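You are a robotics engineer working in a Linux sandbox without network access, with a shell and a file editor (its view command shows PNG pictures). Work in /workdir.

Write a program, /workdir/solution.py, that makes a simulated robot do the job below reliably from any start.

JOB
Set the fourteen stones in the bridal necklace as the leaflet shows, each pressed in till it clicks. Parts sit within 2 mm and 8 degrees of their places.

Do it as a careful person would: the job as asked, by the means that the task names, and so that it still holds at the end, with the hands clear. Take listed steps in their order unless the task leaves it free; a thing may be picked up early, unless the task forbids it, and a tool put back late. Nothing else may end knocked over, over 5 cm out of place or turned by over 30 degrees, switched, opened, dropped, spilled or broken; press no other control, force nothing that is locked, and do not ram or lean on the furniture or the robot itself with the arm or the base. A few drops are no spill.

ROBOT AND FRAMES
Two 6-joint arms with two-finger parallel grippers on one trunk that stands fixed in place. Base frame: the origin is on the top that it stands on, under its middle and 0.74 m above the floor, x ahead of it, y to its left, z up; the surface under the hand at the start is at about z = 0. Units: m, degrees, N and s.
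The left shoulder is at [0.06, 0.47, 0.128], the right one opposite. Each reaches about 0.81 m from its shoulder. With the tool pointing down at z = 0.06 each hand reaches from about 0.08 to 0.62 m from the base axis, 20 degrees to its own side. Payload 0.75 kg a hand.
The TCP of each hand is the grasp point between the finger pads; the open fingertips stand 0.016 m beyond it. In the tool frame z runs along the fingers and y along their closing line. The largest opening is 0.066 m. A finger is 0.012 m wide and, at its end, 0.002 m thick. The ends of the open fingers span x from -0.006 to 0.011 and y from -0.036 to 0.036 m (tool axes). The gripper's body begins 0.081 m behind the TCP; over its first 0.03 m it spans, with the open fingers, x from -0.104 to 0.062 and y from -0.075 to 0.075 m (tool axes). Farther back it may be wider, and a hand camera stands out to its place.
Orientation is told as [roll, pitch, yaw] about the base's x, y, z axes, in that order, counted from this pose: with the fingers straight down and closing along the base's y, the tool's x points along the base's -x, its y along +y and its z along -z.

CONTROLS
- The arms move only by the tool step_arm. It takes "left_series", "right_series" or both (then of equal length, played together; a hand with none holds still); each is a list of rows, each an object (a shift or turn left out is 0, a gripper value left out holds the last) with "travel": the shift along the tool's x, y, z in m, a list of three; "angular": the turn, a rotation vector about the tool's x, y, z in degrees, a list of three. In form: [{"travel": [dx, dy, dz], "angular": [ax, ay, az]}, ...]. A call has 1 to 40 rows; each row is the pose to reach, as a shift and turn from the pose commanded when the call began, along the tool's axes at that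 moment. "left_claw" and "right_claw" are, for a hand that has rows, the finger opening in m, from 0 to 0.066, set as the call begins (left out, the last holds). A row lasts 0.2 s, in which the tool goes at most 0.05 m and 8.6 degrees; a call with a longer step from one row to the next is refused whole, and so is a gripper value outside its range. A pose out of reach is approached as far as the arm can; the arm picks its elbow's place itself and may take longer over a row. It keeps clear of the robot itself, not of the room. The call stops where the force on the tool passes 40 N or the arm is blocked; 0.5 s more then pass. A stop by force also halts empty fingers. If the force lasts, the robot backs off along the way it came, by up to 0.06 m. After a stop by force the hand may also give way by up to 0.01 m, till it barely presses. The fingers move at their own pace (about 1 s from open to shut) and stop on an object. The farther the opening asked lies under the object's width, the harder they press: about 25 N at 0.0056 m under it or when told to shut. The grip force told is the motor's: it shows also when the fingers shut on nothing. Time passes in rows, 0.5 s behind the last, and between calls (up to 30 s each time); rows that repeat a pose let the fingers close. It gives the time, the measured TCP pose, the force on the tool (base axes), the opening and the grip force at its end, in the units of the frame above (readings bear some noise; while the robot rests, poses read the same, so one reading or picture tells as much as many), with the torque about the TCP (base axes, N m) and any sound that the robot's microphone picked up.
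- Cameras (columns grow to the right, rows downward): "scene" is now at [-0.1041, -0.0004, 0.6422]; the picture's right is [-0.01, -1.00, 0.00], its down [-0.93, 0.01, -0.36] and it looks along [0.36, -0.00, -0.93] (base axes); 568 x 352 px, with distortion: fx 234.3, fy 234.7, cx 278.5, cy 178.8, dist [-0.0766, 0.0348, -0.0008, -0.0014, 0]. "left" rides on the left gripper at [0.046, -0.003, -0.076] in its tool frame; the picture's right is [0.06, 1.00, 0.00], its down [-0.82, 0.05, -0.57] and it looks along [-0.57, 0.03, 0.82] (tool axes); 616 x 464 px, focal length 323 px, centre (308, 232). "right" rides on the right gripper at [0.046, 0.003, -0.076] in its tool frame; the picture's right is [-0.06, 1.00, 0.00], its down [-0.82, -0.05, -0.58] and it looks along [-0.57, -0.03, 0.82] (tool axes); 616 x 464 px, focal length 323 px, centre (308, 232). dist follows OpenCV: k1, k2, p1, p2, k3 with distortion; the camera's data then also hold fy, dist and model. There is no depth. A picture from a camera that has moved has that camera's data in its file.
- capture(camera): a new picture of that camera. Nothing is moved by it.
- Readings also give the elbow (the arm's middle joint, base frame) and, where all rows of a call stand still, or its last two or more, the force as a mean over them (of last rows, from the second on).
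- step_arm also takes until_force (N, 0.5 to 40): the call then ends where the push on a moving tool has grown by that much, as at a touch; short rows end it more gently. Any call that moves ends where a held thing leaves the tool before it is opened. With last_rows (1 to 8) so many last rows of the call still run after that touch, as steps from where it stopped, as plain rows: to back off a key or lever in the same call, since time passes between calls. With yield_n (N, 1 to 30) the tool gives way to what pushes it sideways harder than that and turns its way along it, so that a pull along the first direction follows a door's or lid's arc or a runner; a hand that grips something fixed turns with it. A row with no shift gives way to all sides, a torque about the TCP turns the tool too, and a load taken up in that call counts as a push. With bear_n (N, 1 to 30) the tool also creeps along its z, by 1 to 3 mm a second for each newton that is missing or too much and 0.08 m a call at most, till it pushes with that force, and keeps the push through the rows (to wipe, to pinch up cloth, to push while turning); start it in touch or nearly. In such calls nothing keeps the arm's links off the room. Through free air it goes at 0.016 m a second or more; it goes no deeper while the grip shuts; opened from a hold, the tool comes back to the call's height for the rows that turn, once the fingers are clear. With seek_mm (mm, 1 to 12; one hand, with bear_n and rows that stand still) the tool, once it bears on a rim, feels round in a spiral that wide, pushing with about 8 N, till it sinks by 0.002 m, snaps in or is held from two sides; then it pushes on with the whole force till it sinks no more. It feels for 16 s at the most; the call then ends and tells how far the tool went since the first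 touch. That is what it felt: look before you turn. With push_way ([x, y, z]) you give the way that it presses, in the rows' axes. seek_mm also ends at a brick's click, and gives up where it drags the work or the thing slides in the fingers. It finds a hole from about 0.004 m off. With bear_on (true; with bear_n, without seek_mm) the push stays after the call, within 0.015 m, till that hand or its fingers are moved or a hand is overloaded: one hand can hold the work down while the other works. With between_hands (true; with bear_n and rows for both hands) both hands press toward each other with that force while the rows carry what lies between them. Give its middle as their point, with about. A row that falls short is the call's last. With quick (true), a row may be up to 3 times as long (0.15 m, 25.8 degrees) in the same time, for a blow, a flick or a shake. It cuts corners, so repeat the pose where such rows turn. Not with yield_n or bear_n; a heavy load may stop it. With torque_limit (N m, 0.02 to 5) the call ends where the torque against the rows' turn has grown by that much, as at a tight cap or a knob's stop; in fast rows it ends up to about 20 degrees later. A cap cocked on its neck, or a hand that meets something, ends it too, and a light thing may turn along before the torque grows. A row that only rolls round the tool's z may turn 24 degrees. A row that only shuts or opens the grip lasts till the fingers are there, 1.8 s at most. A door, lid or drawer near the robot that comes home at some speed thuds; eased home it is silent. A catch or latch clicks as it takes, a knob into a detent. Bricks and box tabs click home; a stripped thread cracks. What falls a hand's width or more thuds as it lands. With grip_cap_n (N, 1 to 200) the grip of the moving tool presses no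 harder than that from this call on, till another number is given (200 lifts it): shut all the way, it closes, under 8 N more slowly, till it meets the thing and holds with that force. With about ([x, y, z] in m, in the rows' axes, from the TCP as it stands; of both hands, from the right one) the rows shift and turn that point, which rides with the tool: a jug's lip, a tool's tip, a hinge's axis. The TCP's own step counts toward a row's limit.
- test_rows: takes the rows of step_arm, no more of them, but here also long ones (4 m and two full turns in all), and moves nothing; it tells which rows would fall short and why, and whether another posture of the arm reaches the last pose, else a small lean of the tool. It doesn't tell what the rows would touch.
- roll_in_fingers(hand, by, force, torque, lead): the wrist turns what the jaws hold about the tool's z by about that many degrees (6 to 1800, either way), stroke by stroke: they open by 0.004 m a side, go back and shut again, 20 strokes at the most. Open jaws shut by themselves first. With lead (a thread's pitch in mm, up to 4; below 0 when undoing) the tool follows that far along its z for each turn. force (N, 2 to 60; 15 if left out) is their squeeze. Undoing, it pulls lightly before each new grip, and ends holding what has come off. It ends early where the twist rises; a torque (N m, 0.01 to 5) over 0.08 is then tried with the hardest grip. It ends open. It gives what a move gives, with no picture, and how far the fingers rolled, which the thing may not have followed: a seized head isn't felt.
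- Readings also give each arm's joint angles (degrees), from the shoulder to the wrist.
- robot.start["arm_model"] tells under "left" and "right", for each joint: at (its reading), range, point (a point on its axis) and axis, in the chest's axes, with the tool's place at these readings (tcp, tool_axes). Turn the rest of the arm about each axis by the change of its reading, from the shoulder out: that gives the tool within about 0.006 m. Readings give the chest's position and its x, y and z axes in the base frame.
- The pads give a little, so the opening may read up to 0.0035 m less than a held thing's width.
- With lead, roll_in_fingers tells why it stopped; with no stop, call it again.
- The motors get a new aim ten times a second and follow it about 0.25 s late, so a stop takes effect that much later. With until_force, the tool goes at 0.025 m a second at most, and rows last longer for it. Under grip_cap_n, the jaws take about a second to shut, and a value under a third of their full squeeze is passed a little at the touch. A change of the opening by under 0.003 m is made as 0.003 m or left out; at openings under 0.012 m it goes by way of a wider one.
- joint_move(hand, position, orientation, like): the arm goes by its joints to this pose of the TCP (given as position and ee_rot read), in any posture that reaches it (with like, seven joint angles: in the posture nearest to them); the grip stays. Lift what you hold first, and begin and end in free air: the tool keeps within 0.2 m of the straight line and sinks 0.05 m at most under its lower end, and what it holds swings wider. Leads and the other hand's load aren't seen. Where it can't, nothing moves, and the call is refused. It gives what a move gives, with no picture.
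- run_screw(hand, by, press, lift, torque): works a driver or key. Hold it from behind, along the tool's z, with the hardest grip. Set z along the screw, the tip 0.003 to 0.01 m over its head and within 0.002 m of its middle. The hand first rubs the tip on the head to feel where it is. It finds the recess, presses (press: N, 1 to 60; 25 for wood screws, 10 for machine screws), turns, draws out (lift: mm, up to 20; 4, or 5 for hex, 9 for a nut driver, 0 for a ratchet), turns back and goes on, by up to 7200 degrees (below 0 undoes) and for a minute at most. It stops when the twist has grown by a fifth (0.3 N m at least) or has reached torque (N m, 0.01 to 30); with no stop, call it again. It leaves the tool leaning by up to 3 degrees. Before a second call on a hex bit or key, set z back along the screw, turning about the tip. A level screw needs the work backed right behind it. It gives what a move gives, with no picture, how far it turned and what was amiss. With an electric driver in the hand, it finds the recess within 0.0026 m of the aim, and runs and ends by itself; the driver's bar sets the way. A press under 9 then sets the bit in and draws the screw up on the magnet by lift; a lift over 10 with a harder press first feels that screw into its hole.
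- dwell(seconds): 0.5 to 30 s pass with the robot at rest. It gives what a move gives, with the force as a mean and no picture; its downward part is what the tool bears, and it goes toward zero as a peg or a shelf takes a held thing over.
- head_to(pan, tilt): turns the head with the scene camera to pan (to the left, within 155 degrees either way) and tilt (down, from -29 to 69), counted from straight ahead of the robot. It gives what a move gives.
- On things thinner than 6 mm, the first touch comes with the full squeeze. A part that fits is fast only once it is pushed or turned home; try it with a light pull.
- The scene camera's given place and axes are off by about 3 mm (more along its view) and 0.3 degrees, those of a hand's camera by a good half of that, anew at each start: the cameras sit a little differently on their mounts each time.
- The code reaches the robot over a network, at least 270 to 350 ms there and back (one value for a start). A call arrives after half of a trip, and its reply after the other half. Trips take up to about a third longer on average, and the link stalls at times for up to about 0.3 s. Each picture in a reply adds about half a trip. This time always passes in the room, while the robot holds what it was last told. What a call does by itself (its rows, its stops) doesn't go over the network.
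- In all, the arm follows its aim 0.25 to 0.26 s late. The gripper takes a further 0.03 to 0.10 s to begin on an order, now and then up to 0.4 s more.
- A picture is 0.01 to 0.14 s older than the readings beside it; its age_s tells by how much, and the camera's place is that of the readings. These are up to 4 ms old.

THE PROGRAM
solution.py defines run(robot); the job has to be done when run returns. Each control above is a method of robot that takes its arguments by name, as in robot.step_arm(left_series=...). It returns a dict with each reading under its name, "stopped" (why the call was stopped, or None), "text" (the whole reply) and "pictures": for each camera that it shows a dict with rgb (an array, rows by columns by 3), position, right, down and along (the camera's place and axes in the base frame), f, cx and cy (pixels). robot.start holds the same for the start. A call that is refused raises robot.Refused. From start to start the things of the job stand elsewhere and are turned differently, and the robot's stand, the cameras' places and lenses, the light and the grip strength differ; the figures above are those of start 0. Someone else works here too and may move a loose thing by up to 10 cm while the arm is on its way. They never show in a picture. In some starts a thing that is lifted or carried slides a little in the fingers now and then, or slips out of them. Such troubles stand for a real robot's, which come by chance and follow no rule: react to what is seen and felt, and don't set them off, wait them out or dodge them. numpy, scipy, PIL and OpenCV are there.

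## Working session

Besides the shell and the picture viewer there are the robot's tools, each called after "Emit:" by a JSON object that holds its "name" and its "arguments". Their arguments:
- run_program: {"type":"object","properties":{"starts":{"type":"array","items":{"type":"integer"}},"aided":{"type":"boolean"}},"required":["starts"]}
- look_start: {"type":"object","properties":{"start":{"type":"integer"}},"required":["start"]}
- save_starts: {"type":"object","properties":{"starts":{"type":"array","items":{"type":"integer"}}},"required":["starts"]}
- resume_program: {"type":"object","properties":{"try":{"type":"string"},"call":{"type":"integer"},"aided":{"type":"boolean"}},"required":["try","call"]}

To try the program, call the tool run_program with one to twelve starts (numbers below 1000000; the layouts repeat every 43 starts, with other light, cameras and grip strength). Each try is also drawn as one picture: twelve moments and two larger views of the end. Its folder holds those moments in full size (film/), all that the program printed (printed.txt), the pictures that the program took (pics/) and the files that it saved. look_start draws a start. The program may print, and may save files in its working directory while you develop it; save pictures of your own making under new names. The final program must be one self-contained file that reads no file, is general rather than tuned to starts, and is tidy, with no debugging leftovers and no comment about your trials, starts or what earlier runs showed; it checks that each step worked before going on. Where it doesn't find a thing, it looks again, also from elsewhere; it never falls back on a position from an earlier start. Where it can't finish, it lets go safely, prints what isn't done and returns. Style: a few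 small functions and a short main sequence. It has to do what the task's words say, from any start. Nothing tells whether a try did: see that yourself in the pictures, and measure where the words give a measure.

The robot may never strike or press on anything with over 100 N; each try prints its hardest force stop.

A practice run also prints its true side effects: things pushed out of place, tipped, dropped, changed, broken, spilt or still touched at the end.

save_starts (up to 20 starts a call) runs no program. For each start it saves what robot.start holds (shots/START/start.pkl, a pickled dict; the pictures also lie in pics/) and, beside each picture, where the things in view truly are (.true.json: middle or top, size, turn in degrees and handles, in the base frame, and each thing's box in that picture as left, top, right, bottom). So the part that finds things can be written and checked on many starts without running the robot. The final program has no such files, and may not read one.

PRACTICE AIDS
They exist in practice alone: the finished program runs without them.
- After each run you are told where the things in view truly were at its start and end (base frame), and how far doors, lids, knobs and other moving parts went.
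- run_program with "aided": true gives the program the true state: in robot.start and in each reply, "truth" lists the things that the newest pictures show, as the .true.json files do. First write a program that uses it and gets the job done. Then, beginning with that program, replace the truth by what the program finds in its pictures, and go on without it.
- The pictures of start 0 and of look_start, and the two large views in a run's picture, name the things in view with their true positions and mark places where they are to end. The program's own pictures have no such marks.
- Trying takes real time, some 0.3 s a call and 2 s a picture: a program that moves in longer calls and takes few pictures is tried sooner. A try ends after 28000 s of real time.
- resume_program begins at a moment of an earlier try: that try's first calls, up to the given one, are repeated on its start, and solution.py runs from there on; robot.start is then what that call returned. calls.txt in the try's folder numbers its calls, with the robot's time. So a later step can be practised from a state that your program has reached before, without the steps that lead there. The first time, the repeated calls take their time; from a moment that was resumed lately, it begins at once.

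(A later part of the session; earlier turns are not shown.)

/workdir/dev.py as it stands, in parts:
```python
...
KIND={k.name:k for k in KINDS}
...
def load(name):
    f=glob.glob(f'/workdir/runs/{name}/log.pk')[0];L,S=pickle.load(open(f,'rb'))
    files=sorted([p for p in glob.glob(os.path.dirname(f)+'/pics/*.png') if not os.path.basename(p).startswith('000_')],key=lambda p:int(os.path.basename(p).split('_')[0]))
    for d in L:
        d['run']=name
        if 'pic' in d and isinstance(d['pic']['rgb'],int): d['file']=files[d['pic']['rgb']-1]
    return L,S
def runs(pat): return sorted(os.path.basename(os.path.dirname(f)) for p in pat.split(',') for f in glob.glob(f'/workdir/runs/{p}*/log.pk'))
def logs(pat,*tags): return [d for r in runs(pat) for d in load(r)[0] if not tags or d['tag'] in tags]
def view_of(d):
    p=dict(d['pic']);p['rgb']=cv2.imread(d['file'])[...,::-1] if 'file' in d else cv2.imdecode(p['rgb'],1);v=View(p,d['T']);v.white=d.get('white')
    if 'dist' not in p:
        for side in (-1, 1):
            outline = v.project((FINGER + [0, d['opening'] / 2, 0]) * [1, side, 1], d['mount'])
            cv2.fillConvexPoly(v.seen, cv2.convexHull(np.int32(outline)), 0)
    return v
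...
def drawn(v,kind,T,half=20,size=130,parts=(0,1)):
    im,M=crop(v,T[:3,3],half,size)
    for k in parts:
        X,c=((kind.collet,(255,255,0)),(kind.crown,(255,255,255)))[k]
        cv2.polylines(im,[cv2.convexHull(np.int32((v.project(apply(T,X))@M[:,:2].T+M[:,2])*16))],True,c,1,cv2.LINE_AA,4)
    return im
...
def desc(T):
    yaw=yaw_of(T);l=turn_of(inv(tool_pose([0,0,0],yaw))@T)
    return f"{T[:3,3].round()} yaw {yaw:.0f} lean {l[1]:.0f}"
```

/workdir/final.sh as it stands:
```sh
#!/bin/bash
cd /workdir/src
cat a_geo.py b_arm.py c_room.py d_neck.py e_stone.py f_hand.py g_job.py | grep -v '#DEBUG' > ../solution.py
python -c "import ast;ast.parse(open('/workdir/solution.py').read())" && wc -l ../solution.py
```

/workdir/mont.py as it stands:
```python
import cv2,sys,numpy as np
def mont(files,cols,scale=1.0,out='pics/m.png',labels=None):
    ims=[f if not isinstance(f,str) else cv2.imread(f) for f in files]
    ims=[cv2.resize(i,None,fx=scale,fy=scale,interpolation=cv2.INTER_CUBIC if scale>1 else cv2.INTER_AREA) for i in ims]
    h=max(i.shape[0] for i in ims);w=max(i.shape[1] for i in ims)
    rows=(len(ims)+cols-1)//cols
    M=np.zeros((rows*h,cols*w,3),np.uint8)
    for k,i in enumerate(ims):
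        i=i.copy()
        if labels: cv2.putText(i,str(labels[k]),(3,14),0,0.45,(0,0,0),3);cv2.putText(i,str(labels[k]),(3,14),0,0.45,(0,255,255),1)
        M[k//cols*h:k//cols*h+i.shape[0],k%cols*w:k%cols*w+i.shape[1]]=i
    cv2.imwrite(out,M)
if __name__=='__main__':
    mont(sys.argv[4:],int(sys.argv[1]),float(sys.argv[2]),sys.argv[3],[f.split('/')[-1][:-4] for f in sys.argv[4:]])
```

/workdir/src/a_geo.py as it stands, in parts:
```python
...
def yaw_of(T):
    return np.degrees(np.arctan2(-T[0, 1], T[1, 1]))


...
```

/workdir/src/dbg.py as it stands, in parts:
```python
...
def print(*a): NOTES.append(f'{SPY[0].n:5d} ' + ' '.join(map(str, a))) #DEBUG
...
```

Emit:
{"name": "run_program", "arguments": {"starts": [211,212,213,214,215,216,217,218,219,220,221,222]}}

```text
start 211: the program ran to its end; ended at 1084 s after 752 calls; force stops 0; side effects: none; picture: runs/040_start211/film.png
truly, at the start (base frame, m): green square stone middle [0.279, -0.462, 0.006], turned -120.0 degrees; blue square stone middle [0.194, 0.325, 0.006], turned -22.0 degrees; blue square stone middle [0.408, 0.231, 0.006], turned -128.0 degrees; white pearl stone middle [0.225, -0.326, 0.012], turned -137.0 degrees; white pearl stone middle [0.396, -0.313, 0.006], turned -50.0 degrees; white pearl stone middle [0.105, 0.006, 0.006], turned 18.0 degrees; pink round stone middle [0.451, -0.202, 0.006], turned 172.0 degrees; pink round stone middle [0.258, -0.333, 0.012], turned -158.0 degrees; red oval stone middle [0.275, -0.258, 0.012], turned 86.0 degrees; red oval stone middle [0.191, -0.02, 0.006], turned -157.0 degrees; red oval stone middle [0.205, -0.176, 0.006], turned 64.0 degrees; red oval stone middle [0.331, 0.127, 0.006], turned -96.0 degrees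; green pear stone middle [0.422, -0.258, 0.006], turned -156.0 degrees; gold attar cap middle [0.36, 0.58, 0.017], turned 0.0 degrees; gold attar cap middle [0.305, 0.58, 0.017], turned 0.0 degrees; roller ball middle [0.24, 0.535, 0.018], turned 0.0 degrees
truly, at the end (base frame, m): green square stone middle [0.301, -0.031, 0.02], turned -90.0 degrees; blue square stone middle [0.328, 0.027, 0.02], turned 0.0 degrees; blue square stone middle [0.329, -0.089, 0.02], turned -90.0 degrees; white pearl stone middle [0.308, 0.001, 0.02], turned -80.0 degrees; white pearl stone middle [0.358, 0.041, 0.02], turned 24.0 degrees; red oval stone middle [0.329, -0.128, 0.02], turned 90.0 degrees; red oval stone middle [0.269, -0.007, 0.02], turned -89.0 degrees; red oval stone middle [0.328, 0.066, 0.02], turned 93.0 degrees; red oval stone middle [0.269, -0.055, 0.02], turned -90.0 degrees; green pear stone middle [0.236, -0.031, 0.02], turned -92.0 degrees; roller ball middle [0.24, 0.495, 0.018], turned 0.0 degrees; bead mat middle [0.257, -0.318, 0.003], turned -92.0 degrees; roller ball middle [0.24, 0.535, 0.018], turned 0.0 degrees; gold attar cap middle [0.305, 0.58, 0.017], turned 0.0 degrees; gold attar cap middle [0.36, 0.58, 0.017], turned 0.0 degrees; roller rack middle [0.24, 0.555, 0.008], turned -90.0 degrees
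  752 All fourteen stones are set. | 0 setbacks 0 slips 0 presses 0 pops

start 212: the program ran to its end; ended at 1180 s after 778 calls; force stops 0; side effects: none; picture: runs/040_start212/film.png
truly, at the start (base frame, m): green square stone middle [0.318, -0.377, 0.007], turned -173.0 degrees; blue square stone middle [0.142, -0.047, 0.006], turned -103.0 degrees; blue square stone middle [0.385, 0.159, 0.006], turned -5.0 degrees; white pearl stone middle [0.241, -0.319, 0.012], turned 47.0 degrees; white pearl stone middle [0.309, -0.402, 0.006], turned -63.0 degrees; white pearl stone middle [0.313, 0.309, 0.007], turned 0.0 degrees; white pearl stone middle [0.008, 0.145, 0.006], turned -165.0 degrees; pink round stone middle [0.24, -0.189, 0.006], turned 171.0 degrees; pink round stone middle [0.076, -0.169, 0.006], turned 148.0 degrees; red oval stone middle [0.116, -0.123, 0.006], turned -122.0 degrees; red oval stone middle [0.268, 0.258, 0.012], turned 20.0 degrees; red oval stone middle [0.366, -0.194, 0.006], turned 66.0 degrees; red oval stone middle [0.308, 0.347, 0.006], turned -150.0 degrees; green pear stone middle [0.065, -0.101, 0.006], turned -84.0 degrees; bridal necklace middle [0.273, -0.03, 0.015], turned -90.0 degrees; leaflet middle [0.536, -0.028, 0.133], turned -87.0 degrees
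truly, at the end (base frame, m): green square stone middle [0.25, -0.03, 0.02], turned -90.0 degrees; blue square stone middle [0.278, 0.028, 0.02], turned -90.0 degrees; blue square stone middle [0.278, -0.087, 0.02], turned 0.0 degrees; white pearl stone middle [0.308, -0.101, 0.02], turned 45.0 degrees; white pearl stone middle [0.308, 0.041, 0.02], turned -59.0 degrees; white pearl stone middle [0.257, -0.062, 0.02], turned -13.0 degrees; white pearl stone middle [0.257, 0.002, 0.02], turned -159.0 degrees; pink round stone middle [0.24, -0.097, 0.02], turned 180.0 degrees; pink round stone middle [0.24, 0.037, 0.02], turned 148.0 degrees; red oval stone middle [0.219, -0.054, 0.02], turned -92.0 degrees; red oval stone middle [0.278, 0.067, 0.02], turned 91.0 degrees; red oval stone middle [0.278, -0.127, 0.02], turned 87.0 degrees; red oval stone middle [0.219, -0.006, 0.02], turned -92.0 degrees; green pear stone middle [0.185, -0.03, 0.02], turned -89.0 degrees; roller ball middle [0.19, 0.495, 0.018], turned 0.0 degrees; bead mat middle [0.243, -0.285, 0.003], turned -90.0 degrees
  778 All fourteen stones are set. | 0 setbacks 0 slips 2 presses 0 pops

start 213: the program ran to its end; ended at 1194 s after 783 calls; force stops 0; side effects: none; picture: runs/040_start213/film.png
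truly, at the start (base frame, m): green square stone middle [0.159, 0.105, 0.006], turned -25.0 degrees; blue square stone middle [0.128, 0.213, 0.006], turned 149.0 degrees; blue square stone middle [0.261, 0.162, 0.006], turned -102.0 degrees; white pearl stone middle [0.416, 0.386, 0.006], turned 130.0 degrees; white pearl stone middle [0.135, 0.255, 0.006], turned -111.0 degrees; pink round stone middle [0.124, -0.047, 0.006], turned 59.0 degrees; pink round stone middle [0.412, -0.136, 0.006], turned 97.0 degrees; red oval stone middle [0.148, -0.105, 0.006], turned -54.0 degrees; red oval stone middle [0.347, 0.355, 0.009], turned -157.0 degrees; red oval stone middle [0.162, -0.309, 0.006], turned 139.0 degrees; red oval stone middle [0.455, 0.2, 0.006], turned 167.0 degrees; green pear stone middle [0.174, -0.052, 0.006], turned -17.0 degrees; bridal necklace middle [0.323, 0.02, 0.015], turned -90.0 degrees; bead mat middle [0.293, -0.235, 0.003], turned -90.0 degrees; leaflet middle [0.595, -0.002, 0.133], turned -92.0 degrees; bead mat middle [0.304, 0.267, 0.003], turned -87.0 degrees
truly, at the end (base frame, m): green square stone middle [0.3, 0.019, 0.02], turned 0.0 degrees; blue square stone middle [0.328, -0.038, 0.02], turned -179.0 degrees; blue square stone middle [0.328, 0.077, 0.02], turned -90.0 degrees; white pearl stone middle [0.307, 0.051, 0.02], turned 133.0 degrees; pink round stone middle [0.289, 0.087, 0.02], turned 61.0 degrees; pink round stone middle [0.29, -0.048, 0.02], turned 95.0 degrees; red oval stone middle [0.328, -0.077, 0.02], turned -92.0 degrees; red oval stone middle [0.269, 0.043, 0.02], turned 87.0 degrees; red oval stone middle [0.269, -0.005, 0.02], turned 90.0 degrees; red oval stone middle [0.327, 0.117, 0.02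], turned 91.0 degrees; green pear stone middle [0.235, 0.019, 0.02], turned -88.0 degrees; roller ball middle [0.24, 0.545, 0.018], turned 0.0 degrees; bead mat middle [0.304, 0.267, 0.003], turned -87.0 degrees; roller ball middle [0.24, 0.585, 0.018], turned 0.0 degrees; bead mat middle [0.293, -0.235, 0.003], turned -90.0 degrees; roller rack middle [0.24, 0.605, 0.008], turned -90.0 degrees
  783 All fourteen stones are set. | 0 setbacks 0 slips 0 presses 0 pops

start 214: the program ran to its end; ended at 1095 s after 740 calls; force stops 0; side effects: none; picture: runs/040_start214/film.png
truly, at the start (base frame, m): green square stone middle [0.089, -0.217, 0.006], turned -68.0 degrees; blue square stone middle [0.11, 0.178, 0.006], turned -123.0 degrees; blue square stone middle [0.381, 0.176, 0.006], turned 22.0 degrees; white pearl stone middle [0.282, -0.214, 0.012], turned 163.0 degrees; white pearl stone middle [0.375, 0.211, 0.006], turned -91.0 degrees; white pearl stone middle [0.381, 0.266, 0.006], turned -164.0 degrees; pink round stone middle [0.232, -0.246, 0.012], turned 178.0 degrees; pink round stone middle [0.352, -0.3, 0.006], turned 120.0 degrees; red oval stone middle [0.386, -0.188, 0.006], turned 148.0 degrees; red oval stone middle [0.306, 0.359, 0.007], turned -179.0 degrees; red oval stone middle [0.104, -0.109, 0.006], turned 11.0 degrees; red oval stone middle [0.289, 0.459, 0.006], turned 15.0 degrees; green pear stone middle [0.105, -0.324, 0.006], turned 60.0 degrees; bridal necklace middle [0.273, 0.02, 0.015], turned -90.0 degrees; bead mat middle [0.243, -0.235, 0.003], turned -90.0 degrees; bead mat middle [0.232, 0.276, 0.003], turned -92.0 degrees
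truly, at the end (base frame, m): green square stone middle [0.251, 0.021, 0.02], turned -91.0 degrees; blue square stone middle [0.279, 0.078, 0.02], turned -91.0 degrees; blue square stone middle [0.278, -0.037, 0.02], turned 0.0 degrees; white pearl stone middle [0.258, -0.012, 0.02], turned -85.0 degrees; white pearl stone middle [0.309, 0.091, 0.02], turned -90.0 degrees; white pearl stone middle [0.258, 0.052, 0.02], turned -160.0 degrees; red oval stone middle [0.278, -0.077, 0.02], turned 88.0 degrees; red oval stone middle [0.279, 0.117, 0.02], turned 90.0 degrees; red oval stone middle [0.219, -0.003, 0.02], turned 90.0 degrees; red oval stone middle [0.22, 0.045, 0.02], turned 91.0 degrees; green pear stone middle [0.186, 0.021, 0.02], turned -89.0 degrees; bead mat middle [0.233, 0.274, 0.003], turned -92.0 degrees; roller ball middle [0.19, 0.545, 0.018], turned 0.0 degrees; bead mat middle [0.243, -0.235, 0.003], turned -90.0 degrees; roller ball middle [0.19, 0.585, 0.018], turned 0.0 degrees; gold attar cap middle [0.31, 0.63, 0.017], turned 0.0 degrees
  740 All fourteen stones are set. | 0 setbacks 0 slips 3 presses 0 pops

start 215: the program ran to its end; ended at 1281 s after 874 calls; force stops 0; side effects: none; picture: runs/040_start215/film.png
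truly, at the start (base frame, m): green square stone middle [0.083, -0.333, 0.006], turned 137.0 degrees; blue square stone middle [0.353, 0.232, 0.012], turned -170.0 degrees; blue square stone middle [0.151, 0.378, 0.006], turned 114.0 degrees; white pearl stone middle [0.216, -0.288, 0.006], turned 180.0 degrees; white pearl stone middle [0.417, -0.175, 0.006], turned -2.0 degrees; white pearl stone middle [0.205, 0.375, 0.006], turned 145.0 degrees; white pearl stone middle [0.115, 0.055, 0.006], turned -139.0 degrees; pink round stone middle [0.251, -0.156, 0.006], turned 133.0 degrees; pink round stone middle [0.06, -0.1, 0.006], turned 158.0 degrees; red oval stone middle [0.108, -0.09, 0.006], turned -63.0 degrees; red oval stone middle [0.338, 0.165, 0.007], turned 18.0 degrees; red oval stone middle [0.325, -0.124, 0.006], turned 47.0 degrees; red oval stone middle [0.07, 0.236, 0.006], turned -120.0 degrees; green pear stone middle [0.263, -0.372, 0.01], turned 79.0 degrees; glass bangle pack middle [0.6, 0.44, 0.055], turned -60.0 degrees; glass bangle pack middle [0.62, 0.52, 0.065], turned -110.0 degrees
truly, at the end (base frame, m): green square stone middle [0.251, 0.021, 0.02], turned 180.0 degrees; blue square stone middle [0.279, 0.078, 0.02], turned -179.0 degrees; blue square stone middle [0.278, -0.037, 0.02], turned -180.0 degrees; white pearl stone middle [0.258, -0.011, 0.02], turned -15.0 degrees; white pearl stone middle [0.258, 0.053, 0.02], turned -134.0 degrees; pink round stone middle [0.241, 0.088, 0.02], turned 133.0 degrees; pink round stone middle [0.24, -0.046, 0.02], turned 154.0 degrees; red oval stone middle [0.219, -0.003, 0.02], turned -89.0 degrees; red oval stone middle [0.219, 0.045, 0.02], turned -91.0 degrees; red oval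 stone middle [0.278, -0.076, 0.02], turned 89.0 degrees; red oval stone middle [0.279, 0.118, 0.02], turned -92.0 degrees; green pear stone middle [0.186, 0.021, 0.02], turned -88.0 degrees; bead mat middle [0.323, -0.278, 0.003], turned -81.0 degrees; bead mat middle [0.281, 0.259, 0.003], turned -91.0 degrees; roller ball middle [0.19, 0.545, 0.018], turned 0.0 degrees; roller ball middle [0.19, 0.585, 0.018], turned 0.0 degrees
  874 All fourteen stones are set. | 1 setbacks 1 slips 3 presses 0 pops

start 216: the program ran to its end; ended at 1083 s after 715 calls; force stops 0; side effects: none; picture: runs/040_start216/film.png
truly, at the start (base frame, m): green square stone middle [0.433, -0.185, 0.006], turned -35.0 degrees; blue square stone middle [0.046, 0.121, 0.006], turned -126.0 degrees; blue square stone middle [0.4, 0.128, 0.006], turned 25.0 degrees; white pearl stone middle [0.428, -0.249, 0.006], turned 109.0 degrees; white pearl stone middle [0.113, -0.036, 0.006], turned 68.0 degrees; white pearl stone middle [0.47, 0.114, 0.006], turned 21.0 degrees; white pearl stone middle [0.246, 0.192, 0.012], turned 59.0 degrees; pink round stone middle [0.147, -0.139, 0.006], turned -24.0 degrees; pink round stone middle [0.346, -0.396, 0.006], turned 96.0 degrees; red oval stone middle [0.109, -0.117, 0.006], turned -128.0 degrees; red oval stone middle [0.24, 0.228, 0.012], turned 3.0 degrees; red oval stone middle [0.304, -0.393, 0.006], turned -36.0 degrees; red oval stone middle [0.36, 0.339, 0.006], turned -45.0 degrees; green pear stone middle [0.094, -0.204, 0.006], turned -179.0 degrees; bead mat middle [0.293, 0.225, 0.003], turned -90.0 degrees; bridal necklace middle [0.323, -0.03, 0.015], turned -90.0 degrees
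truly, at the end (base frame, m): green square stone middle [0.3, -0.03, 0.02], turned 0.0 degrees; blue square stone middle [0.328, -0.087, 0.02], turned -90.0 degrees; blue square stone middle [0.328, 0.028, 0.02], turned 1.0 degrees; white pearl stone middle [0.308, -0.062, 0.02], turned 110.0 degrees; white pearl stone middle [0.308, 0.002, 0.02], turned 55.0 degrees; pink round stone middle [0.29, -0.097, 0.02], turned 93.0 degrees; red oval stone middle [0.269, -0.054, 0.02], turned -92.0 degrees; red oval stone middle [0.328, 0.067, 0.02], turned 92.0 degrees; red oval stone middle [0.328, -0.127, 0.02], turned -91.0 degrees; red oval stone middle [0.269, -0.005, 0.02], turned -88.0 degrees; green pear stone middle [0.235, -0.03, 0.02], turned -91.0 degrees; roller ball middle [0.24, 0.495, 0.018], turned 0.0 degrees; bead mat middle [0.293, -0.285, 0.003], turned -90.0 degrees; roller ball middle [0.24, 0.535, 0.018], turned 0.0 degrees; gold attar cap middle [0.305, 0.58, 0.017], turned 0.0 degrees; roller rack middle [0.24, 0.555, 0.008], turned -90.0 degrees
  715 All fourteen stones are set. | 1 setbacks 0 slips 0 presses 0 pops

start 217: the program ran to its end; ended at 1148 s after 800 calls; force stops 0; side effects: none; picture: runs/040_start217/film.png
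truly, at the start (base frame, m): green square stone middle [0.306, -0.281, 0.012], turned -161.0 degrees; blue square stone middle [0.151, -0.046, 0.006], turned -79.0 degrees; blue square stone middle [0.186, 0.392, 0.006], turned -146.0 degrees; white pearl stone middle [0.208, -0.213, 0.006], turned 35.0 degrees; white pearl stone middle [0.108, -0.06, 0.006], turned 1.0 degrees; white pearl stone middle [0.139, 0.056, 0.006], turned -157.0 degrees; white pearl stone middle [0.24, 0.162, 0.007], turned 107.0 degrees; pink round stone middle [0.168, -0.24, 0.006], turned 125.0 degrees; pink round stone middle [0.152, -0.114, 0.006], turned -45.0 degrees; red oval stone middle [0.099, -0.229, 0.006], turned 77.0 degrees; red oval stone middle [0.154, 0.329, 0.006], turned 50.0 degrees; red oval stone middle [0.256, -0.192, 0.006], turned -95.0 degrees; red oval stone middle [0.232, 0.206, 0.01], turned -49.0 degrees; green pear stone middle [0.335, -0.18, 0.011], turned -163.0 degrees; bridal necklace middle [0.323, -0.03, 0.015], turned -90.0 degrees; bead mat middle [0.292, -0.298, 0.003], turned -86.0 degrees
truly, at the end (base frame, m): green square stone middle [0.3, -0.03, 0.02], turned 179.0 degrees; blue square stone middle [0.327, -0.087, 0.02], turned -91.0 degrees; blue square stone middle [0.329, 0.028, 0.02], turned -90.0 degrees; white pearl stone middle [0.357, -0.102, 0.02], turned 29.0 degrees; white pearl stone middle [0.307, -0.062, 0.02], turned 9.0 degrees; white pearl stone middle [0.308, 0.002, 0.02], turned -168.0 degrees; white pearl stone middle [0.359, 0.041, 0.02], turned 23.0 degrees; pink round stone middle [0.289, -0.097, 0.02], turned 125.0 degrees; pink round stone middle [0.29, 0.038, 0.02], turned -52.0 degrees; red oval stone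 middle [0.268, -0.053, 0.02], turned 87.0 degrees; red oval stone middle [0.269, -0.005, 0.02], turned 88.0 degrees; red oval stone middle [0.327, -0.127, 0.02], turned -90.0 degrees; red oval stone middle [0.329, 0.067, 0.02], turned -92.0 degrees; green pear stone middle [0.235, -0.029, 0.02], turned -89.0 degrees; roller ball middle [0.24, 0.495, 0.018], turned 0.0 degrees; bead mat middle [0.292, -0.298, 0.003], turned -86.0 degrees
  800 All fourteen stones are set. | 0 setbacks 0 slips 1 presses 0 pops

start 218: the program ran to its end; ended at 1032 s after 727 calls; force stops 0; side effects: none; picture: runs/040_start218/film.png
truly, at the start (base frame, m): green square stone middle [0.173, -0.082, 0.006], turned 11.0 degrees; blue square stone middle [0.186, 0.354, 0.006], turned 178.0 degrees; blue square stone middle [0.332, 0.375, 0.006], turned -51.0 degrees; white pearl stone middle [0.161, -0.135, 0.006], turned -105.0 degrees; white pearl stone middle [0.255, -0.289, 0.012], turned 175.0 degrees; white pearl stone middle [0.457, 0.133, 0.006], turned 140.0 degrees; white pearl stone middle [0.284, 0.144, 0.012], turned 60.0 degrees; pink round stone middle [0.144, -0.051, 0.006], turned -93.0 degrees; pink round stone middle [0.171, -0.392, 0.006], turned 123.0 degrees; red oval stone middle [0.29, -0.306, 0.012], turned 76.0 degrees; red oval stone middle [0.464, 0.307, 0.006], turned -157.0 degrees; red oval stone middle [0.39, -0.22, 0.006], turned -164.0 degrees; red oval stone middle [0.087, 0.014, 0.006], turned -44.0 degrees; green pear stone middle [0.273, -0.38, 0.012], turned -67.0 degrees; bridal necklace middle [0.323, -0.03, 0.015], turned -90.0 degrees; bead mat middle [0.254, -0.311, 0.003], turned -97.0 degrees
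truly, at the end (base frame, m): green square stone middle [0.3, -0.031, 0.02], turned 1.0 degrees; blue square stone middle [0.329, -0.088, 0.02], turned -180.0 degrees; blue square stone middle [0.328, 0.027, 0.02], turned -89.0 degrees; white pearl stone middle [0.308, -0.063, 0.02], turned -104.0 degrees; white pearl stone middle [0.359, -0.102, 0.02], turned -179.0 degrees; white pearl stone middle [0.308, 0.001, 0.02], turned 146.0 degrees; white pearl stone middle [0.358, 0.041, 0.02], turned 61.0 degrees; pink round stone middle [0.291, -0.098, 0.02], turned -90.0 degrees; pink round stone middle [0.29, 0.037, 0.02], turned -174.0 degrees; red oval stone middle [0.269, -0.055, 0.02], turned 88.0 degrees; red oval stone middle [0.269, -0.007, 0.02], turned -87.0 degrees; red oval stone middle [0.329, -0.128, 0.02], turned -90.0 degrees; red oval stone middle [0.328, 0.066, 0.02], turned -88.0 degrees; green pear stone middle [0.235, -0.031, 0.02], turned -88.0 degrees; roller ball middle [0.24, 0.495, 0.018], turned 0.0 degrees; bead mat middle [0.254, -0.311, 0.003], turned -97.0 degrees
  727 All fourteen stones are set. | 0 setbacks 0 slips 0 presses 0 pops

start 219: the program ran to its end; ended at 1131 s after 728 calls; force stops 0; side effects: none; picture: runs/040_start219/film.png
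truly, at the start (base frame, m): green square stone middle [0.055, -0.293, 0.006], turned -50.0 degrees; blue square stone middle [0.148, 0.37, 0.006], turned -11.0 degrees; blue square stone middle [0.005, 0.097, 0.006], turned -64.0 degrees; white pearl stone middle [0.261, -0.395, 0.006], turned 111.0 degrees; white pearl stone middle [0.195, -0.264, 0.012], turned 130.0 degrees; white pearl stone middle [0.244, 0.272, 0.012], turned -162.0 degrees; white pearl stone middle [0.289, 0.263, 0.012], turned 55.0 degrees; pink round stone middle [0.076, -0.245, 0.006], turned 147.0 degrees; pink round stone middle [0.003, -0.265, 0.006], turned 44.0 degrees; red oval stone middle [0.119, -0.122, 0.006], turned -158.0 degrees; red oval stone middle [0.422, 0.086, 0.006], turned -168.0 degrees; red oval stone middle [0.178, -0.168, 0.006], turned -87.0 degrees; red oval stone middle [0.27, 0.17, 0.012], turned -73.0 degrees; green pear stone middle [0.364, -0.359, 0.006], turned 7.0 degrees; bridal necklace middle [0.273, -0.03, 0.015], turned -90.0 degrees; bead mat middle [0.243, -0.285, 0.003], turned -90.0 degrees
truly, at the end (base frame, m): green square stone middle [0.251, -0.029, 0.02], turned -90.0 degrees; blue square stone middle [0.278, -0.087, 0.02], turned 0.0 degrees; blue square stone middle [0.279, 0.029, 0.02], turned -90.0 degrees; white pearl stone middle [0.258, -0.061, 0.02], turned 47.0 degrees; pink round stone middle [0.24, -0.096, 0.02], turned 38.0 degrees; red oval stone middle [0.278, -0.126, 0.02], turned -88.0 degrees; red oval stone middle [0.219, -0.005, 0.02], turned -90.0 degrees; red oval stone middle [0.279, 0.068, 0.02], turned -86.0 degrees; red oval stone middle [0.219, -0.053, 0.02], turned -87.0 degrees; green pear stone middle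 [0.186, -0.029, 0.02], turned -92.0 degrees; roller ball middle [0.19, 0.495, 0.018], turned 0.0 degrees; bead mat middle [0.243, -0.285, 0.003], turned -90.0 degrees; gold attar cap middle [0.31, 0.58, 0.017], turned 0.0 degrees; roller ball middle [0.19, 0.535, 0.018], turned 0.0 degrees; gold attar cap middle [0.255, 0.58, 0.017], turned 0.0 degrees; roller rack middle [0.19, 0.555, 0.008], turned -90.0 degrees
  728 All fourteen stones are set. | 0 setbacks 0 slips 1 presses 0 pops

start 220: the program ran to its end; ended at 1320 s after 930 calls; force stops 0; side effects: none; picture: runs/040_start220/film.png
truly, at the start (base frame, m): green square stone middle [0.288, 0.113, 0.006], turned -35.0 degrees; blue square stone middle [0.408, 0.283, 0.012], turned 83.0 degrees; blue square stone middle [0.173, 0.24, 0.006], turned -113.0 degrees; white pearl stone middle [0.096, -0.22, 0.006], turned -73.0 degrees; white pearl stone middle [0.445, -0.238, 0.006], turned -174.0 degrees; white pearl stone middle [0.313, 0.404, 0.006], turned 6.0 degrees; white pearl stone middle [0.094, 0.209, 0.006], turned 115.0 degrees; pink round stone middle [0.058, -0.238, 0.006], turned -113.0 degrees; pink round stone middle [0.444, -0.379, 0.006], turned -122.0 degrees; red oval stone middle [0.353, -0.208, 0.012], turned -66.0 degrees; red oval stone middle [0.105, 0.074, 0.006], turned 80.0 degrees; red oval stone middle [0.281, -0.283, 0.012], turned 5.0 degrees; red oval stone middle [0.399, 0.112, 0.006], turned 118.0 degrees; green pear stone middle [0.244, -0.459, 0.006], turned -53.0 degrees; bridal necklace middle [0.323, -0.03, 0.015], turned -90.0 degrees; bead mat middle [0.338, 0.231, 0.003], turned -100.0 degrees
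truly, at the end (base frame, m): green square stone middle [0.3, -0.03, 0.02], turned 0.0 degrees; blue square stone middle [0.328, 0.027, 0.02], turned 91.0 degrees; blue square stone middle [0.328, -0.088, 0.02], turned -90.0 degrees; white pearl stone middle [0.308, -0.062, 0.02], turned -75.0 degrees; white pearl stone middle [0.358, -0.102, 0.02], turned -167.0 degrees; white pearl stone middle [0.307, 0.002, 0.02], turned 111.0 degrees; pink round stone middle [0.29, -0.098, 0.02], turned -115.0 degrees; pink round stone middle [0.29, 0.037, 0.02], turned -123.0 degrees; red oval stone middle [0.327, 0.067, 0.02], turned -87.0 degrees; red oval stone middle [0.269, -0.007, 0.02], turned 93.0 degrees; red oval stone middle [0.328, -0.127, 0.02], turned 90.0 degrees; red oval stone middle [0.269, -0.055, 0.02], turned 95.0 degrees; green pear stone middle [0.235, -0.031, 0.02], turned -91.0 degrees; roller ball middle [0.24, 0.495, 0.018], turned 0.0 degrees; roller ball middle [0.24, 0.535, 0.018], turned 0.0 degrees; bead mat middle [0.293, -0.284, 0.003], turned -90.0 degrees
  930 All fourteen stones are set. | 0 setbacks 0 slips 5 presses 1 pops

start 221: the program ran to its end; ended at 1031 s after 719 calls; force stops 0; side effects: none; picture: runs/040_start221/film.png
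truly, at the start (base frame, m): green square stone middle [0.421, -0.254, 0.006], turned 114.0 degrees; blue square stone middle [0.231, 0.165, 0.012], turned -19.0 degrees; blue square stone middle [0.268, 0.117, 0.006], turned -159.0 degrees; white pearl stone middle [0.417, -0.294, 0.006], turned -53.0 degrees; white pearl stone middle [0.35, -0.297, 0.006], turned -111.0 degrees; white pearl stone middle [0.304, 0.138, 0.006], turned -48.0 degrees; pink round stone middle [0.164, -0.103, 0.006], turned -66.0 degrees; pink round stone middle [0.23, -0.26, 0.012], turned -50.0 degrees; red oval stone middle [0.135, -0.354, 0.01], turned -76.0 degrees; red oval stone middle [0.376, 0.358, 0.006], turned -101.0 degrees; red oval stone middle [0.153, -0.288, 0.012], turned 42.0 degrees; red oval stone middle [0.433, 0.172, 0.006], turned 167.0 degrees; green pear stone middle [0.4, -0.196, 0.006], turned 95.0 degrees; bridal necklace middle [0.323, -0.03, 0.015], turned -90.0 degrees; bead mat middle [0.289, 0.229, 0.003], turned -92.0 degrees; bead mat middle [0.218, -0.297, 0.003], turned -82.0 degrees
truly, at the end (base frame, m): green square stone middle [0.3, -0.03, 0.02], turned 90.0 degrees; blue square stone middle [0.328, 0.027, 0.02], turned 0.0 degrees; blue square stone middle [0.328, -0.088, 0.02], turned 179.0 degrees; red oval stone middle [0.328, 0.067, 0.02], turned -91.0 degrees; red oval stone middle [0.269, -0.006, 0.02], turned -87.0 degrees; red oval stone middle [0.327, -0.127, 0.02], turned 87.0 degrees; red oval stone middle [0.269, -0.054, 0.02], turned 89.0 degrees; green pear stone middle [0.235, -0.03, 0.02], turned -89.0 degrees; roller ball middle [0.24, 0.535, 0.018], turned 0.0 degrees; bead mat middle [0.218, -0.297, 0.003], turned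 -82.0 degrees; gold attar cap middle [0.305, 0.58, 0.017], turned 0.0 degrees; roller rack middle [0.24, 0.555, 0.008], turned -90.0 degrees; gold attar cap middle [0.36, 0.58, 0.017], turned 0.0 degrees; roller ball middle [0.24, 0.575, 0.018], turned 0.0 degrees; bead mat middle [0.289, 0.229, 0.003], turned -92.0 degrees; roller ball middle [0.24, 0.615, 0.018], turned 0.0 degrees
  719 All fourteen stones are set. | 1 setbacks 0 slips 1 presses 0 pops

start 222: the program ran to its end; ended at 1175 s after 781 calls; force stops 0; side effects: none; picture: runs/040_start222/film.png
truly, at the start (base frame, m): green square stone middle [0.067, 0.113, 0.006], turned 61.0 degrees; blue square stone middle [0.276, 0.246, 0.012], turned -1.0 degrees; blue square stone middle [0.44, 0.239, 0.006], turned -48.0 degrees; white pearl stone middle [0.228, -0.353, 0.006], turned -14.0 degrees; white pearl stone middle [0.397, -0.305, 0.006], turned 171.0 degrees; white pearl stone middle [0.112, 0.339, 0.006], turned 32.0 degrees; pink round stone middle [0.366, -0.181, 0.006], turned -137.0 degrees; pink round stone middle [0.072, -0.32, 0.006], turned -73.0 degrees; red oval stone middle [0.335, -0.124, 0.006], turned -89.0 degrees; red oval stone middle [0.103, -0.029, 0.006], turned -150.0 degrees; red oval stone middle [0.147, -0.131, 0.006], turned -56.0 degrees; red oval stone middle [0.186, 0.256, 0.012], turned -5.0 degrees; green pear stone middle [0.235, -0.241, 0.012], turned 65.0 degrees; leaflet middle [0.514, -0.01, 0.133], turned -85.0 degrees; bridal necklace middle [0.273, 0.02, 0.015], turned -90.0 degrees; bead mat middle [0.243, 0.275, 0.003], turned -90.0 degrees
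truly, at the end (base frame, m): green square stone middle [0.251, 0.021, 0.02], turned 89.0 degrees; blue square stone middle [0.279, 0.078, 0.02], turned -1.0 degrees; blue square stone middle [0.278, -0.037, 0.02], turned -90.0 degrees; white pearl stone middle [0.258, 0.053, 0.02], turned 71.0 degrees; pink round stone middle [0.241, 0.088, 0.02], turned -146.0 degrees; red oval stone middle [0.219, -0.003, 0.02], turned -90.0 degrees; red oval stone middle [0.219, 0.045, 0.02], turned -92.0 degrees; red oval stone middle [0.278, -0.076, 0.02], turned -92.0 degrees; red oval stone middle [0.279, 0.118, 0.02], turned -90.0 degrees; green pear stone middle [0.186, 0.021, 0.02], turned -89.0 degrees; bead mat middle [0.243, 0.275, 0.003], turned -90.0 degrees; roller ball middle [0.19, 0.545, 0.018], turned 0.0 degrees; bead mat middle [0.231, -0.247, 0.003], turned -92.0 degrees; roller ball middle [0.19, 0.585, 0.018], turned 0.0 degrees; gold attar cap middle [0.31, 0.63, 0.017], turned 0.0 degrees; gold attar cap middle [0.255, 0.63, 0.017], turned 0.0 degrees
  781 All fourteen stones are set. | 0 setbacks 0 slips 1 presses 0 pops
```

```bash
cd /workdir && cp -r src old/src_040 && grep -h -o "(e[-+][0-9.]*" runs/040*/notes.txt | sort | uniq -c | tr '\n' ' '; echo; grep -c LATE runs/040*/notes.txt | tr '\n' ' '; echo; grep -h LATE runs/040*/notes.txt | cut -c1-150; for r in runs/040*; do grep -v -E "  (pick|down|insert|press) |cal |calls|All four" $r/notes.txt | sed "s/^/${r:14}/" | cut -c1-170; done; echo; grep -h "  press " runs/040*/notes.txt | grep False | cut -c1-150;  grep -B4 -A8 "pop" runs/040_start220/notes.txt | cut -c1-150; echo; grep -B3 -A12 "did not click" runs/023_start98/notes.txt | cut -c1-170
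```

```text
    142 (e+0.0      49 (e+0.1      10 (e+0.2       1 (e+0.3     106 (e-0.0      43 (e-0.1       5 (e-0.2       1 (e-0.4       2 (e-0.6       1 (e-0.7       3 (e-0.8       2 (e-0.9       1 (e-1.0       2 (e-1.1       1 (e-1.2       2 (e-1.6       2 (e-1.8       1 (e-2.1       1 (e-2.3       1 (e-2.4       2 (e-2.5 
runs/040_start211/notes.txt:0 runs/040_start212/notes.txt:0 runs/040_start213/notes.txt:0 runs/040_start214/notes.txt:1 runs/040_start215/notes.txt:0 runs/040_start216/notes.txt:0 runs/040_start217/notes.txt:0 runs/040_start218/notes.txt:0 runs/040_start219/notes.txt:0 runs/040_start220/notes.txt:0 runs/040_start221/notes.txt:0 runs/040_start222/notes.txt:1 
  734   insert l red oval [-45.  97.] (e-1.1 LATE) True
  167   insert l blue square [-45.  58.] (e-0.6 LATE) True
212   98   gone blue square [187.  22.  18.] 0.51
214  241   gone pearl [175.  18.  23.] 0.52
215  347   gone pink round [ 252. -159.    6.] 0.55
215  829    call 829 step_arm stopped in row 8 (left hand): the held thing left the tool; the commanded pose is now the measured one 
215  829 Trying again: the left arm was stopped.
215  830   SLIP red oval [170. -38.  33.]
216  169   gone pearl [223. -40.  23.] 0.16
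216  169   round 2
216  661 Trying again: the red oval does not go into its seat.
217  162   round 2
217  218   gone pearl [264.  13.  21.] 0.33
218  495   gone red oval [ 287. -313.   12.] 0.64
219  127   gone blue square [  6. 100.   6.] 0.53
220  577    call 577 step_arm heard: pop pop
221   70 Trying again: the blue square is not where it was.
221  115   gone blue square [269. 116.   6.] -0.92

  618   press r blue square 1.0 [-0.5  0.1  2.6] [-0.3  0.4  2.8] [-0.3  0.2  2.7] [0.8 0.4 2.9] False
  657   press r pearl 0.5 [0.2 0.2 3.2] [-0.2 -0.6  3.2] [-0.7  0.3  3.1] [-0.9 -0.6  3.1] False
  696   press r red oval 0.2 [ 0.1 -1.   3.4] [0.5 0.4 3.5] [0.4 0.3 3.4] [ 0.5 -0.3  3.5] False
  504   insert l pearl [-15.  71.] (e-0.0) 3.9 (e+0.0) -2.4/0.4 True
  522   pick l pearl at [ 92. 210.   5.] tilt 0 q 0.81 fit 1 lean 0 dz -0.9 open -1.7 held [ 2.1  0.  16.4]
  542   insert l pearl [-66.  32.] (e-1.1) 0.8 (e+0.0) 4.9 (e+0.0) -2.5/0.6 True
  561   pick r red oval at [ 276. -286.   11.] tilt 0 q 0.82 fit 1 lean 0 dz -1.1 open -1.5 held [ 2.   0.  15.2]
  577    call 577 step_arm heard: pop pop
  577   insert r red oval [-45. -97.] (e+0.0) 2.6 (e+0.0) -2.5/0.7 False
  618   press r blue square 1.0 [-0.5  0.1  2.6] [-0.3  0.4  2.8] [-0.3  0.2  2.7] [0.8 0.4 2.9] False
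  657   press r pearl 0.5 [0.2 0.2 3.2] [-0.2 -0.6  3.2] [-0.7  0.3  3.1] [-0.9 -0.6  3.1] False
  696   press r red oval 0.2 [ 0.1 -1.   3.4] [0.5 0.4 3.5] [0.4 0.3 3.4] [ 0.5 -0.3  3.5] False
  711   pick r red oval at [ 349. -209.   11.] tilt 0 q 0.85 fit 0 lean 0 dz -1.1 open -1.5 held [ 2.6 -0.  16.5]
  720   down right at [228.  21.  12.] lean 0
  739   pick l red oval at [231.  23.  18.] tilt 0 q 0.78 fit 1 lean 0 dz -0.5 open -1.7 held [ 1.6  0.  15.8]
  754   insert l red oval [-45.  97.] (e+0.1) 2.4 (e+0.0) -2.4/0.5 True

  300   pick r pearl at [ 245. -297.   12.] tilt 0 q 0.81 fit 1 lean 0 dz 0.0 open -1.8 held [ 3.  -0.  16.3]
  320   insert r pearl [-15. -71.] 2.8 0.0/2.5 0.0/2.4 -0.5/3.6 -3.5/1.7 False
  327   press r pearl 5.8 False
  327 Trying again: the pearl did not click.
  345   pick r pearl at [  85. -187.    5.] tilt 0 q 0.80 fit 1 lean 0 dz -1.2 open -1.5 held [ 2.8 -0.  15.5]
  362   insert r pearl [-15. -71.] 1.2 3.3 -2.5/0.1 False
  378   pick r pink round at [ 262. -264.   12.] tilt 0 q 0.77 fit 1 lean 0 dz 0.2 open -1.5 held [ 3.4 -0.  16.7]
  394   insert r pink round [-83. -67.] 0.9 2.6 -1.9/0.8 True
  412   pick r pink round at [ 467. -226.    8.] tilt 0 q 0.78 fit 0 lean 30 dz 1.5 open -1.8 held [ 1.1  0.  15.1]
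  421   down right at [181. -32.  12.] lean 30
  439   pick l pink round at [184. -25.  18.] tilt 0 q 0.61 fit 1 lean 0 dz -0.1 open -1.8 held [ 3.   0.  15.7]
  455   insert l pink round [-83.  67.] 0.9 5.7 -2.4/0.7 True
  472   pick l pearl at [260. 383.  11.] tilt 0 q 0.35 fit 0 lean 0 dz -1.1 open -1.8 held [ 3.1  0.  15.6]
  480   down left at [184. -33.  12.] lean 0
  499   pick r pearl at [183. -32.  17.] tilt 0 q 0.63 fit 1 lean 0 dz -0.9 open -1.8 held [ 1.5 -0.  16.3]
  511   insert r pearl [-66. -32.] 3.4 -2.1/0.8 True
```

```bash
cd /workdir && python - <<'E'
from dev import *
for r in runs('022,023,024,035,040'):
    L=load(r)[0]
    for p in [d for d in L if d['tag']=='heard' and 'pop' in str(d['heard'])]:
        print(r,p['n'])
        for d in L:
            if p['n']-5<=d['n']<=p['n']+5:
                if d['tag']=='step': print('  ',d['n'],d['p'].round(1),np.round(d['F']),round(d['o'],1),d['text'][:12] if 'heard' in d['text'] else '')
                elif d['tag']=='sight':
                    th=[(t['name'][:8],t['centre'][2]) for t in d.get('truth') or [] if 'stone' in t['name'] and .015<t['centre'][2]<.05 and t['centre'][2]!=.02]
                    print('  ',d['n'],'sight',d['kind'],d['seat'].round(),desc(d['tool']),th)
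E
```

```text
023_start108 554
   549 sight red oval [-45. -97.   0.] [332. -78.  59.] yaw -0 lean 0 [('red oval', 0.045)]
   550 [328.9 -79.5  41.9] [0. 1. 2.] 12.6 
   551 [329.1 -79.1  38.4] [-1.  0.  6.] 12.3 
   552 [330.5 -77.1  38. ] [1. 4. 4.] 12.3 
   553 sight red oval [-45. -97.   0.] [332. -80.  38.] yaw -2 lean -1 []
   554 [332.  -81.4  40.1] [-1.  0.  1.] 12.6 heard: pop
   555 [331.9 -81.4  39. ] [-1. -1. 13.] 12.6 
   556 sight red oval [-45. -97.   0.] [334. -84.  39.] yaw -0 lean -0 [('red oval', 0.024)]
   557 [331.  -76.4  36.5] [1. 1. 4.] 12.6 
   558 sight red oval [-45. -97.   0.] [333. -79.  36.] yaw 1 lean -0 [('red oval', 0.022)]
   559 [330.6 -76.7  34.8] [ 1.  3. 14.] 12.3 heard: snap
023_start111 499
   494 sight red oval [-45.  97.   0.] [333.  69.  38.] yaw -3 lean 0 [('red oval', 0.024)]
   495 [332.5  66.2  35. ] [-0. -1.  3.] 12.3 
   496 sight red oval [-45.  97.   0.] [331.  67.  36.] yaw -4 lean 0 [('red oval', 0.022)]
   497 [332.3  66.3  34.5] [ 0.  0. 17.] 12.3 
   498 [332.3  66.2  34.4] [-0. -0. 19.] 12.3 heard: snap
   499 [332.6  65.8  35.1] [-0. -2.  6.] 12.6 heard: pop
   500 [332.6  66.3  34.4] [ 1. -0.  1.] 29.4 
   501 [330.7  70.8  66.2] [ 1. -0. -2.] 29.4 
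   503 [331.8  71.3  77. ] [ 1. -1. -2.] 32.5 
035_start202 719
   714 [ 326.2 -134.4   41.6] [0. 1. 1.] 12.3 
   715 [ 326.4 -134.    38.2] [-1.  2.  6.] 12.5 
   716 [ 326.3 -133.4   35.6] [-1.  0. 11.] 12.5 
   717 [ 326.6 -133.2   35.5] [-3. -2. 16.] 12.5 
   718 sight red oval [-45. -97.   0.] [ 328. -128.   36.] yaw -178 lean -0 [('red oval', 0.021)]
   719 [ 324.8 -137.    38.5] [-1.  0.  3.] 12.5 heard: pop
   720 [ 325.7 -136.    38.1] [-2. -1. 10.] 12.5 
   721 sight red oval [-45. -97.   0.] [ 327. -131.   38.] yaw 174 lean -1 [('red oval', 0.024)]
   722 [ 327.1 -132.5   36. ] [-0.  1.  4.] 12.5 
   723 sight red oval [-45. -97.   0.] [ 328. -127.   36.] yaw 174 lean -1 [('red oval', 0.022)]
   724 [ 327.1 -132.6   35.5] [ 0.  1. 16.] 12.5 
040_start220 577
   572 [ 328.3 -119.6   33.9] [-1.  0.  9.] 12.3 
   573 [ 328.3 -119.8   33.9] [-0. -1.  9.] 12.3 
   574 sight red oval [-45. -97.   0.] [ 327. -127.   34.] yaw 1 lean 0 []
   575 [ 328.3 -119.8   33.6] [ 1.  1. 14.] 12.3 
   576 [ 328.3 -120.    32.8] [ 0. -0. 18.] 12.3 heard: snap
   577 [ 328.3 -120.1   33.1] [0. 1. 9.] 12.3 heard: pop
   578 [ 328.7 -120.8   32.5] [0. 0. 1.] 29.4 heard: snap
   579 [ 325.1 -124.8   66.6] [ 0.  0. -2.] 29.4 
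   581 [327.3 -89.   90.8] [-3. -3. -0.] 32.4 
```

```bash
cd /workdir && grep -B3 -A5 "does not go" runs/040_start216/notes.txt | cut -c1-330; python - <<'E'
from dev import *
L=[d for d in logs('040_start216','sight') if 615<d['n']<662]
ims=[]
for d in L:
    v=view_of(d);ims.append(drawn(v,KIND[d['kind']],d['T_stone'],half=24,size=190))
    rel=inv(d['seen'])@d['T_stone'];print(d['n'],d['count'],(rel[:3,3]-d['seat']).round(1),round(yaw_of(rel)),desc(d['tool']),d['held'][:3,3].round(1),round(d['opening'],1))
ims+=[ims[0]*0]*(-len(ims)%7)
cv2.imwrite('pics/m.png',np.vstack([np.hstack(ims[i:i+7]) for i in range(0,len(ims),7)]))
E
```

```text
  605   insert l red oval [-45.  97.] (e+0.1) 2.7 (e+0.0) -1.8/0.3 True
  622   pick l red oval at [355. 345.   5.] tilt 0 q 0.78 fit 1 lean 0 dz -1.2 open -1.5 held [ 2.1 -0.  15.9]
  661   insert l red oval [-104.   24.] (e-0.1) 3.5 (e+0.0) 0.0/1.0 (e+0.1) 0.1/1.9 (e+0.0) 0.1/0.8 (e+0.0) -0.2/1.2 (e+0.1) -0.3/1.1 (e+0.0) -0.6/1.0 (e+0.1) -0.7/0.8 (e+0.0) -0.8/1.5 (e+0.0) -0.7/0.2 (e-0.0) -0.8/1.1 False
  661 Trying again: the red oval does not go into its seat.
  671   down left at [233.  25.  12.] lean 0
  696   pick l red oval at [232.  26.  19.] tilt 0 q 0.80 fit 1 lean 0 dz 1.2 open -1.5 held [ 2.3 -0.  16.2]
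  711   insert l red oval [-104.   24.] (e+0.0) 4.5 (e-2.1) -2.1/1.4 True
  715 All fourteen stones are set.
  715 calls 715 pics 142 cpu 42
627 48 [ 3.4  0.8 40.6] -3 [274.  -0.  57.] yaw 1 lean -1 [ 2.1 -0.  15.9] 12.5
631 35 [ 2.5  2.4 24.2] 1 [273.   1.  43.] yaw 3 lean 0 [ 2.3 -0.  15.6] 12.5
634 27 [-0.5 -0.9 24.2] 0 [270.  -2.  43.] yaw 2 lean 1 [ 1.3  0.  17.9] 12.5
637 34 [ 0.6 -1.8 24.2] 0 [271.  -3.  44.] yaw 2 lean 1 [ 1.4 -0.  17.7] 12.5
640 33 [-0.7  0.3 24.2] 1 [270.  -1.  44.] yaw 2 lean 1 [ 1.5 -0.  17.6] 12.5
643 31 [ 0.9 -0.7 23.9] -1 [272.  -2.  43.] yaw 1 lean 1 [ 1.4  0.  17.7] 12.5
646 37 [-0.5 -1.  23.9] 0 [270.  -2.  44.] yaw 2 lean 1 [ 1.3  0.  17.9] 12.5
649 37 [ 0.3 -0.9 23.6] 0 [271.  -2.  43.] yaw 2 lean 1 [ 1.2  0.  18.1] 12.5
652 29 [-0.7 -0.3 23.5] 0 [269.  -1.  44.] yaw 2 lean 1 [ 1.2  0.  18.2] 12.5
655 30 [-1.1 -1.  23.4] 1 [269.  -2.  44.] yaw 2 lean 1 [ 1.1  0.  18.4] 12.5
658 29 [-0.2 -0.  23.5] 0 [270.  -1.  44.] yaw 2 lean 1 [ 1.1 -0.  18.4] 12.5
661 34 [-0.9  0.6 23.5] 0 [270.  -1.  44.] yaw 2 lean 1 [ 1.1  0.  18.5] 12.5
```

View /workdir/pics/m.png

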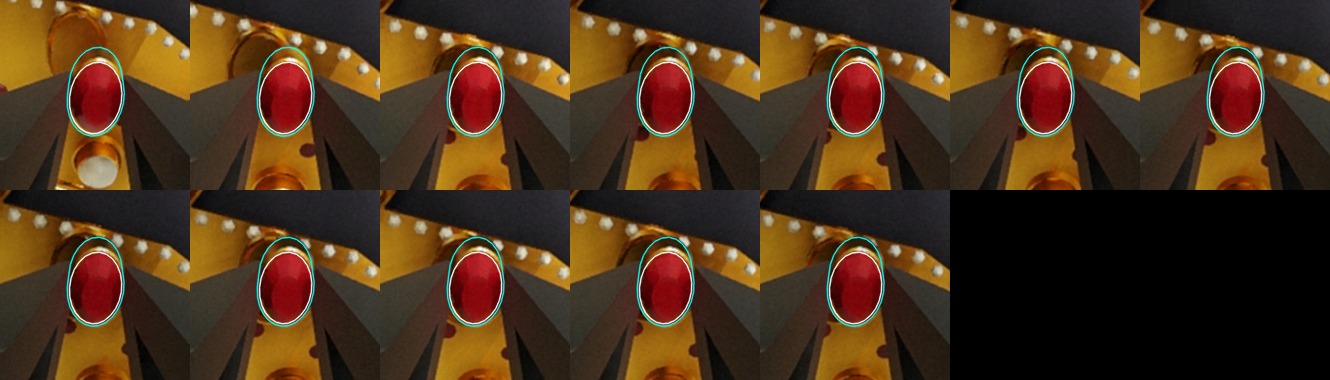

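```bash
cd /workdir && ./final.sh && grep -n -i -E "debug|log\(|NOTE|VERBOSE|open\(|truth" solution.py; awk 'length>128 {print FILENAME": "FNR": "length}' solution.py; sed -n '/^def has_clicked/,/^def press_home/p' solution.py; cp solution.py old/final_041.py
```

```text
1174 ../solution.py
608:# A score for each colour, from log(red / green), log(blue / green), log(brightness) and 1, relative to the table's.
641:    red, green, blue = np.moveaxis(np.log(np.float32(rgb) + .08), -1, 0)
731:        """Notes how well the picture bears the pose out, and what lies round the stone."""
1050:        """Looks at a place from high up and notes the stones round it."""
solution.py: 135: 130
solution.py: 736: 130
def has_clicked(arm):
    """Eases off and listens once more: a click that came while a picture is taken would not be reported."""
    if not arm.clicked:
        arm.push(0)
    return arm.clicked


def lower_into(arm, seat):
    """Tries the held stone on its seat till it sinks in or clicks."""
    aim = lambda turn, shift: necklace @ pose(seat.place + shift, rot([0, 0, turn])) @ inv(arm.held)
    height = lambda: (arm.tool() @ arm.held)[2, 3]
    necklace = arm.necklace
    turns = sorted(seat.kind.turns, key=lambda turn: abs(wrapped(yaw_of(aim(turn, 0)) - yaw_of(arm.tool()))))
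    turn = next((turn for turn in turns if arm.approach(aim(turn, [0, 0, IN_SEAT]))), None)
    if turn is None:
        raise Setback(f'the seat of the {seat.kind.name} is out of reach')
    arm.land(aim(turn, [0, 0, 42]))
    necklace, _ = sight(arm, seat, necklace, None, 3)
    sideways = (inv(necklace) @ aim(turn, 0))[:3, 1] * [1, 1, 0]
    for aside in np.array([4, 5, 7, 9]) * (1 if sideways @ seat.place > 0 else -1):  # to feel how high the rim is
        arm.touch(aim(turn, aside * sideways + [0, 0, ON_RIM]), rise=12)
        if has_clicked(arm):
            return
        necklace, miss = sight(arm, seat, necklace, ON_RIM, 1)
        if miss > 2.2:
            break
    rim = height()
    for attempt in range(10):
        goal = aim(turn, [*RANDOM.normal(0, .1 * attempt, 2), 0])
        arm.land(raised(goal, rim - 4 - (goal @ arm.held)[2, 3]), rise=16, contact=True)
        if has_clicked(arm):
            return
        sunk = rim - height()
        necklace, miss = sight(arm, seat, necklace, ON_RIM - np.clip(sunk, 0, 2), .7)
        if sunk > 1.2 and miss < 2.2:
            return
        rim = height() if miss > 2.2 else max(height(), rim)
    raise Setback(f'the {seat.kind.name} does not go into its seat')


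def insert(arm, seat):
    """Puts the held stone into its seat, presses it as far as the grip allows, and lets go."""
    arm.clicked = False
    try:
        lower_into(arm, seat)
        arm.press([12, 18])
    except Setback:
        if not arm.clicked:  # a stone that has clicked must not be lifted again
            raise
    seat.arm, seat.state = arm, FIRM if arm.clicked else LOOSE
    arm.let_go()
    seat.state = FIRM if arm.clicked else LOOSE


def press_home(arm, seat):
```

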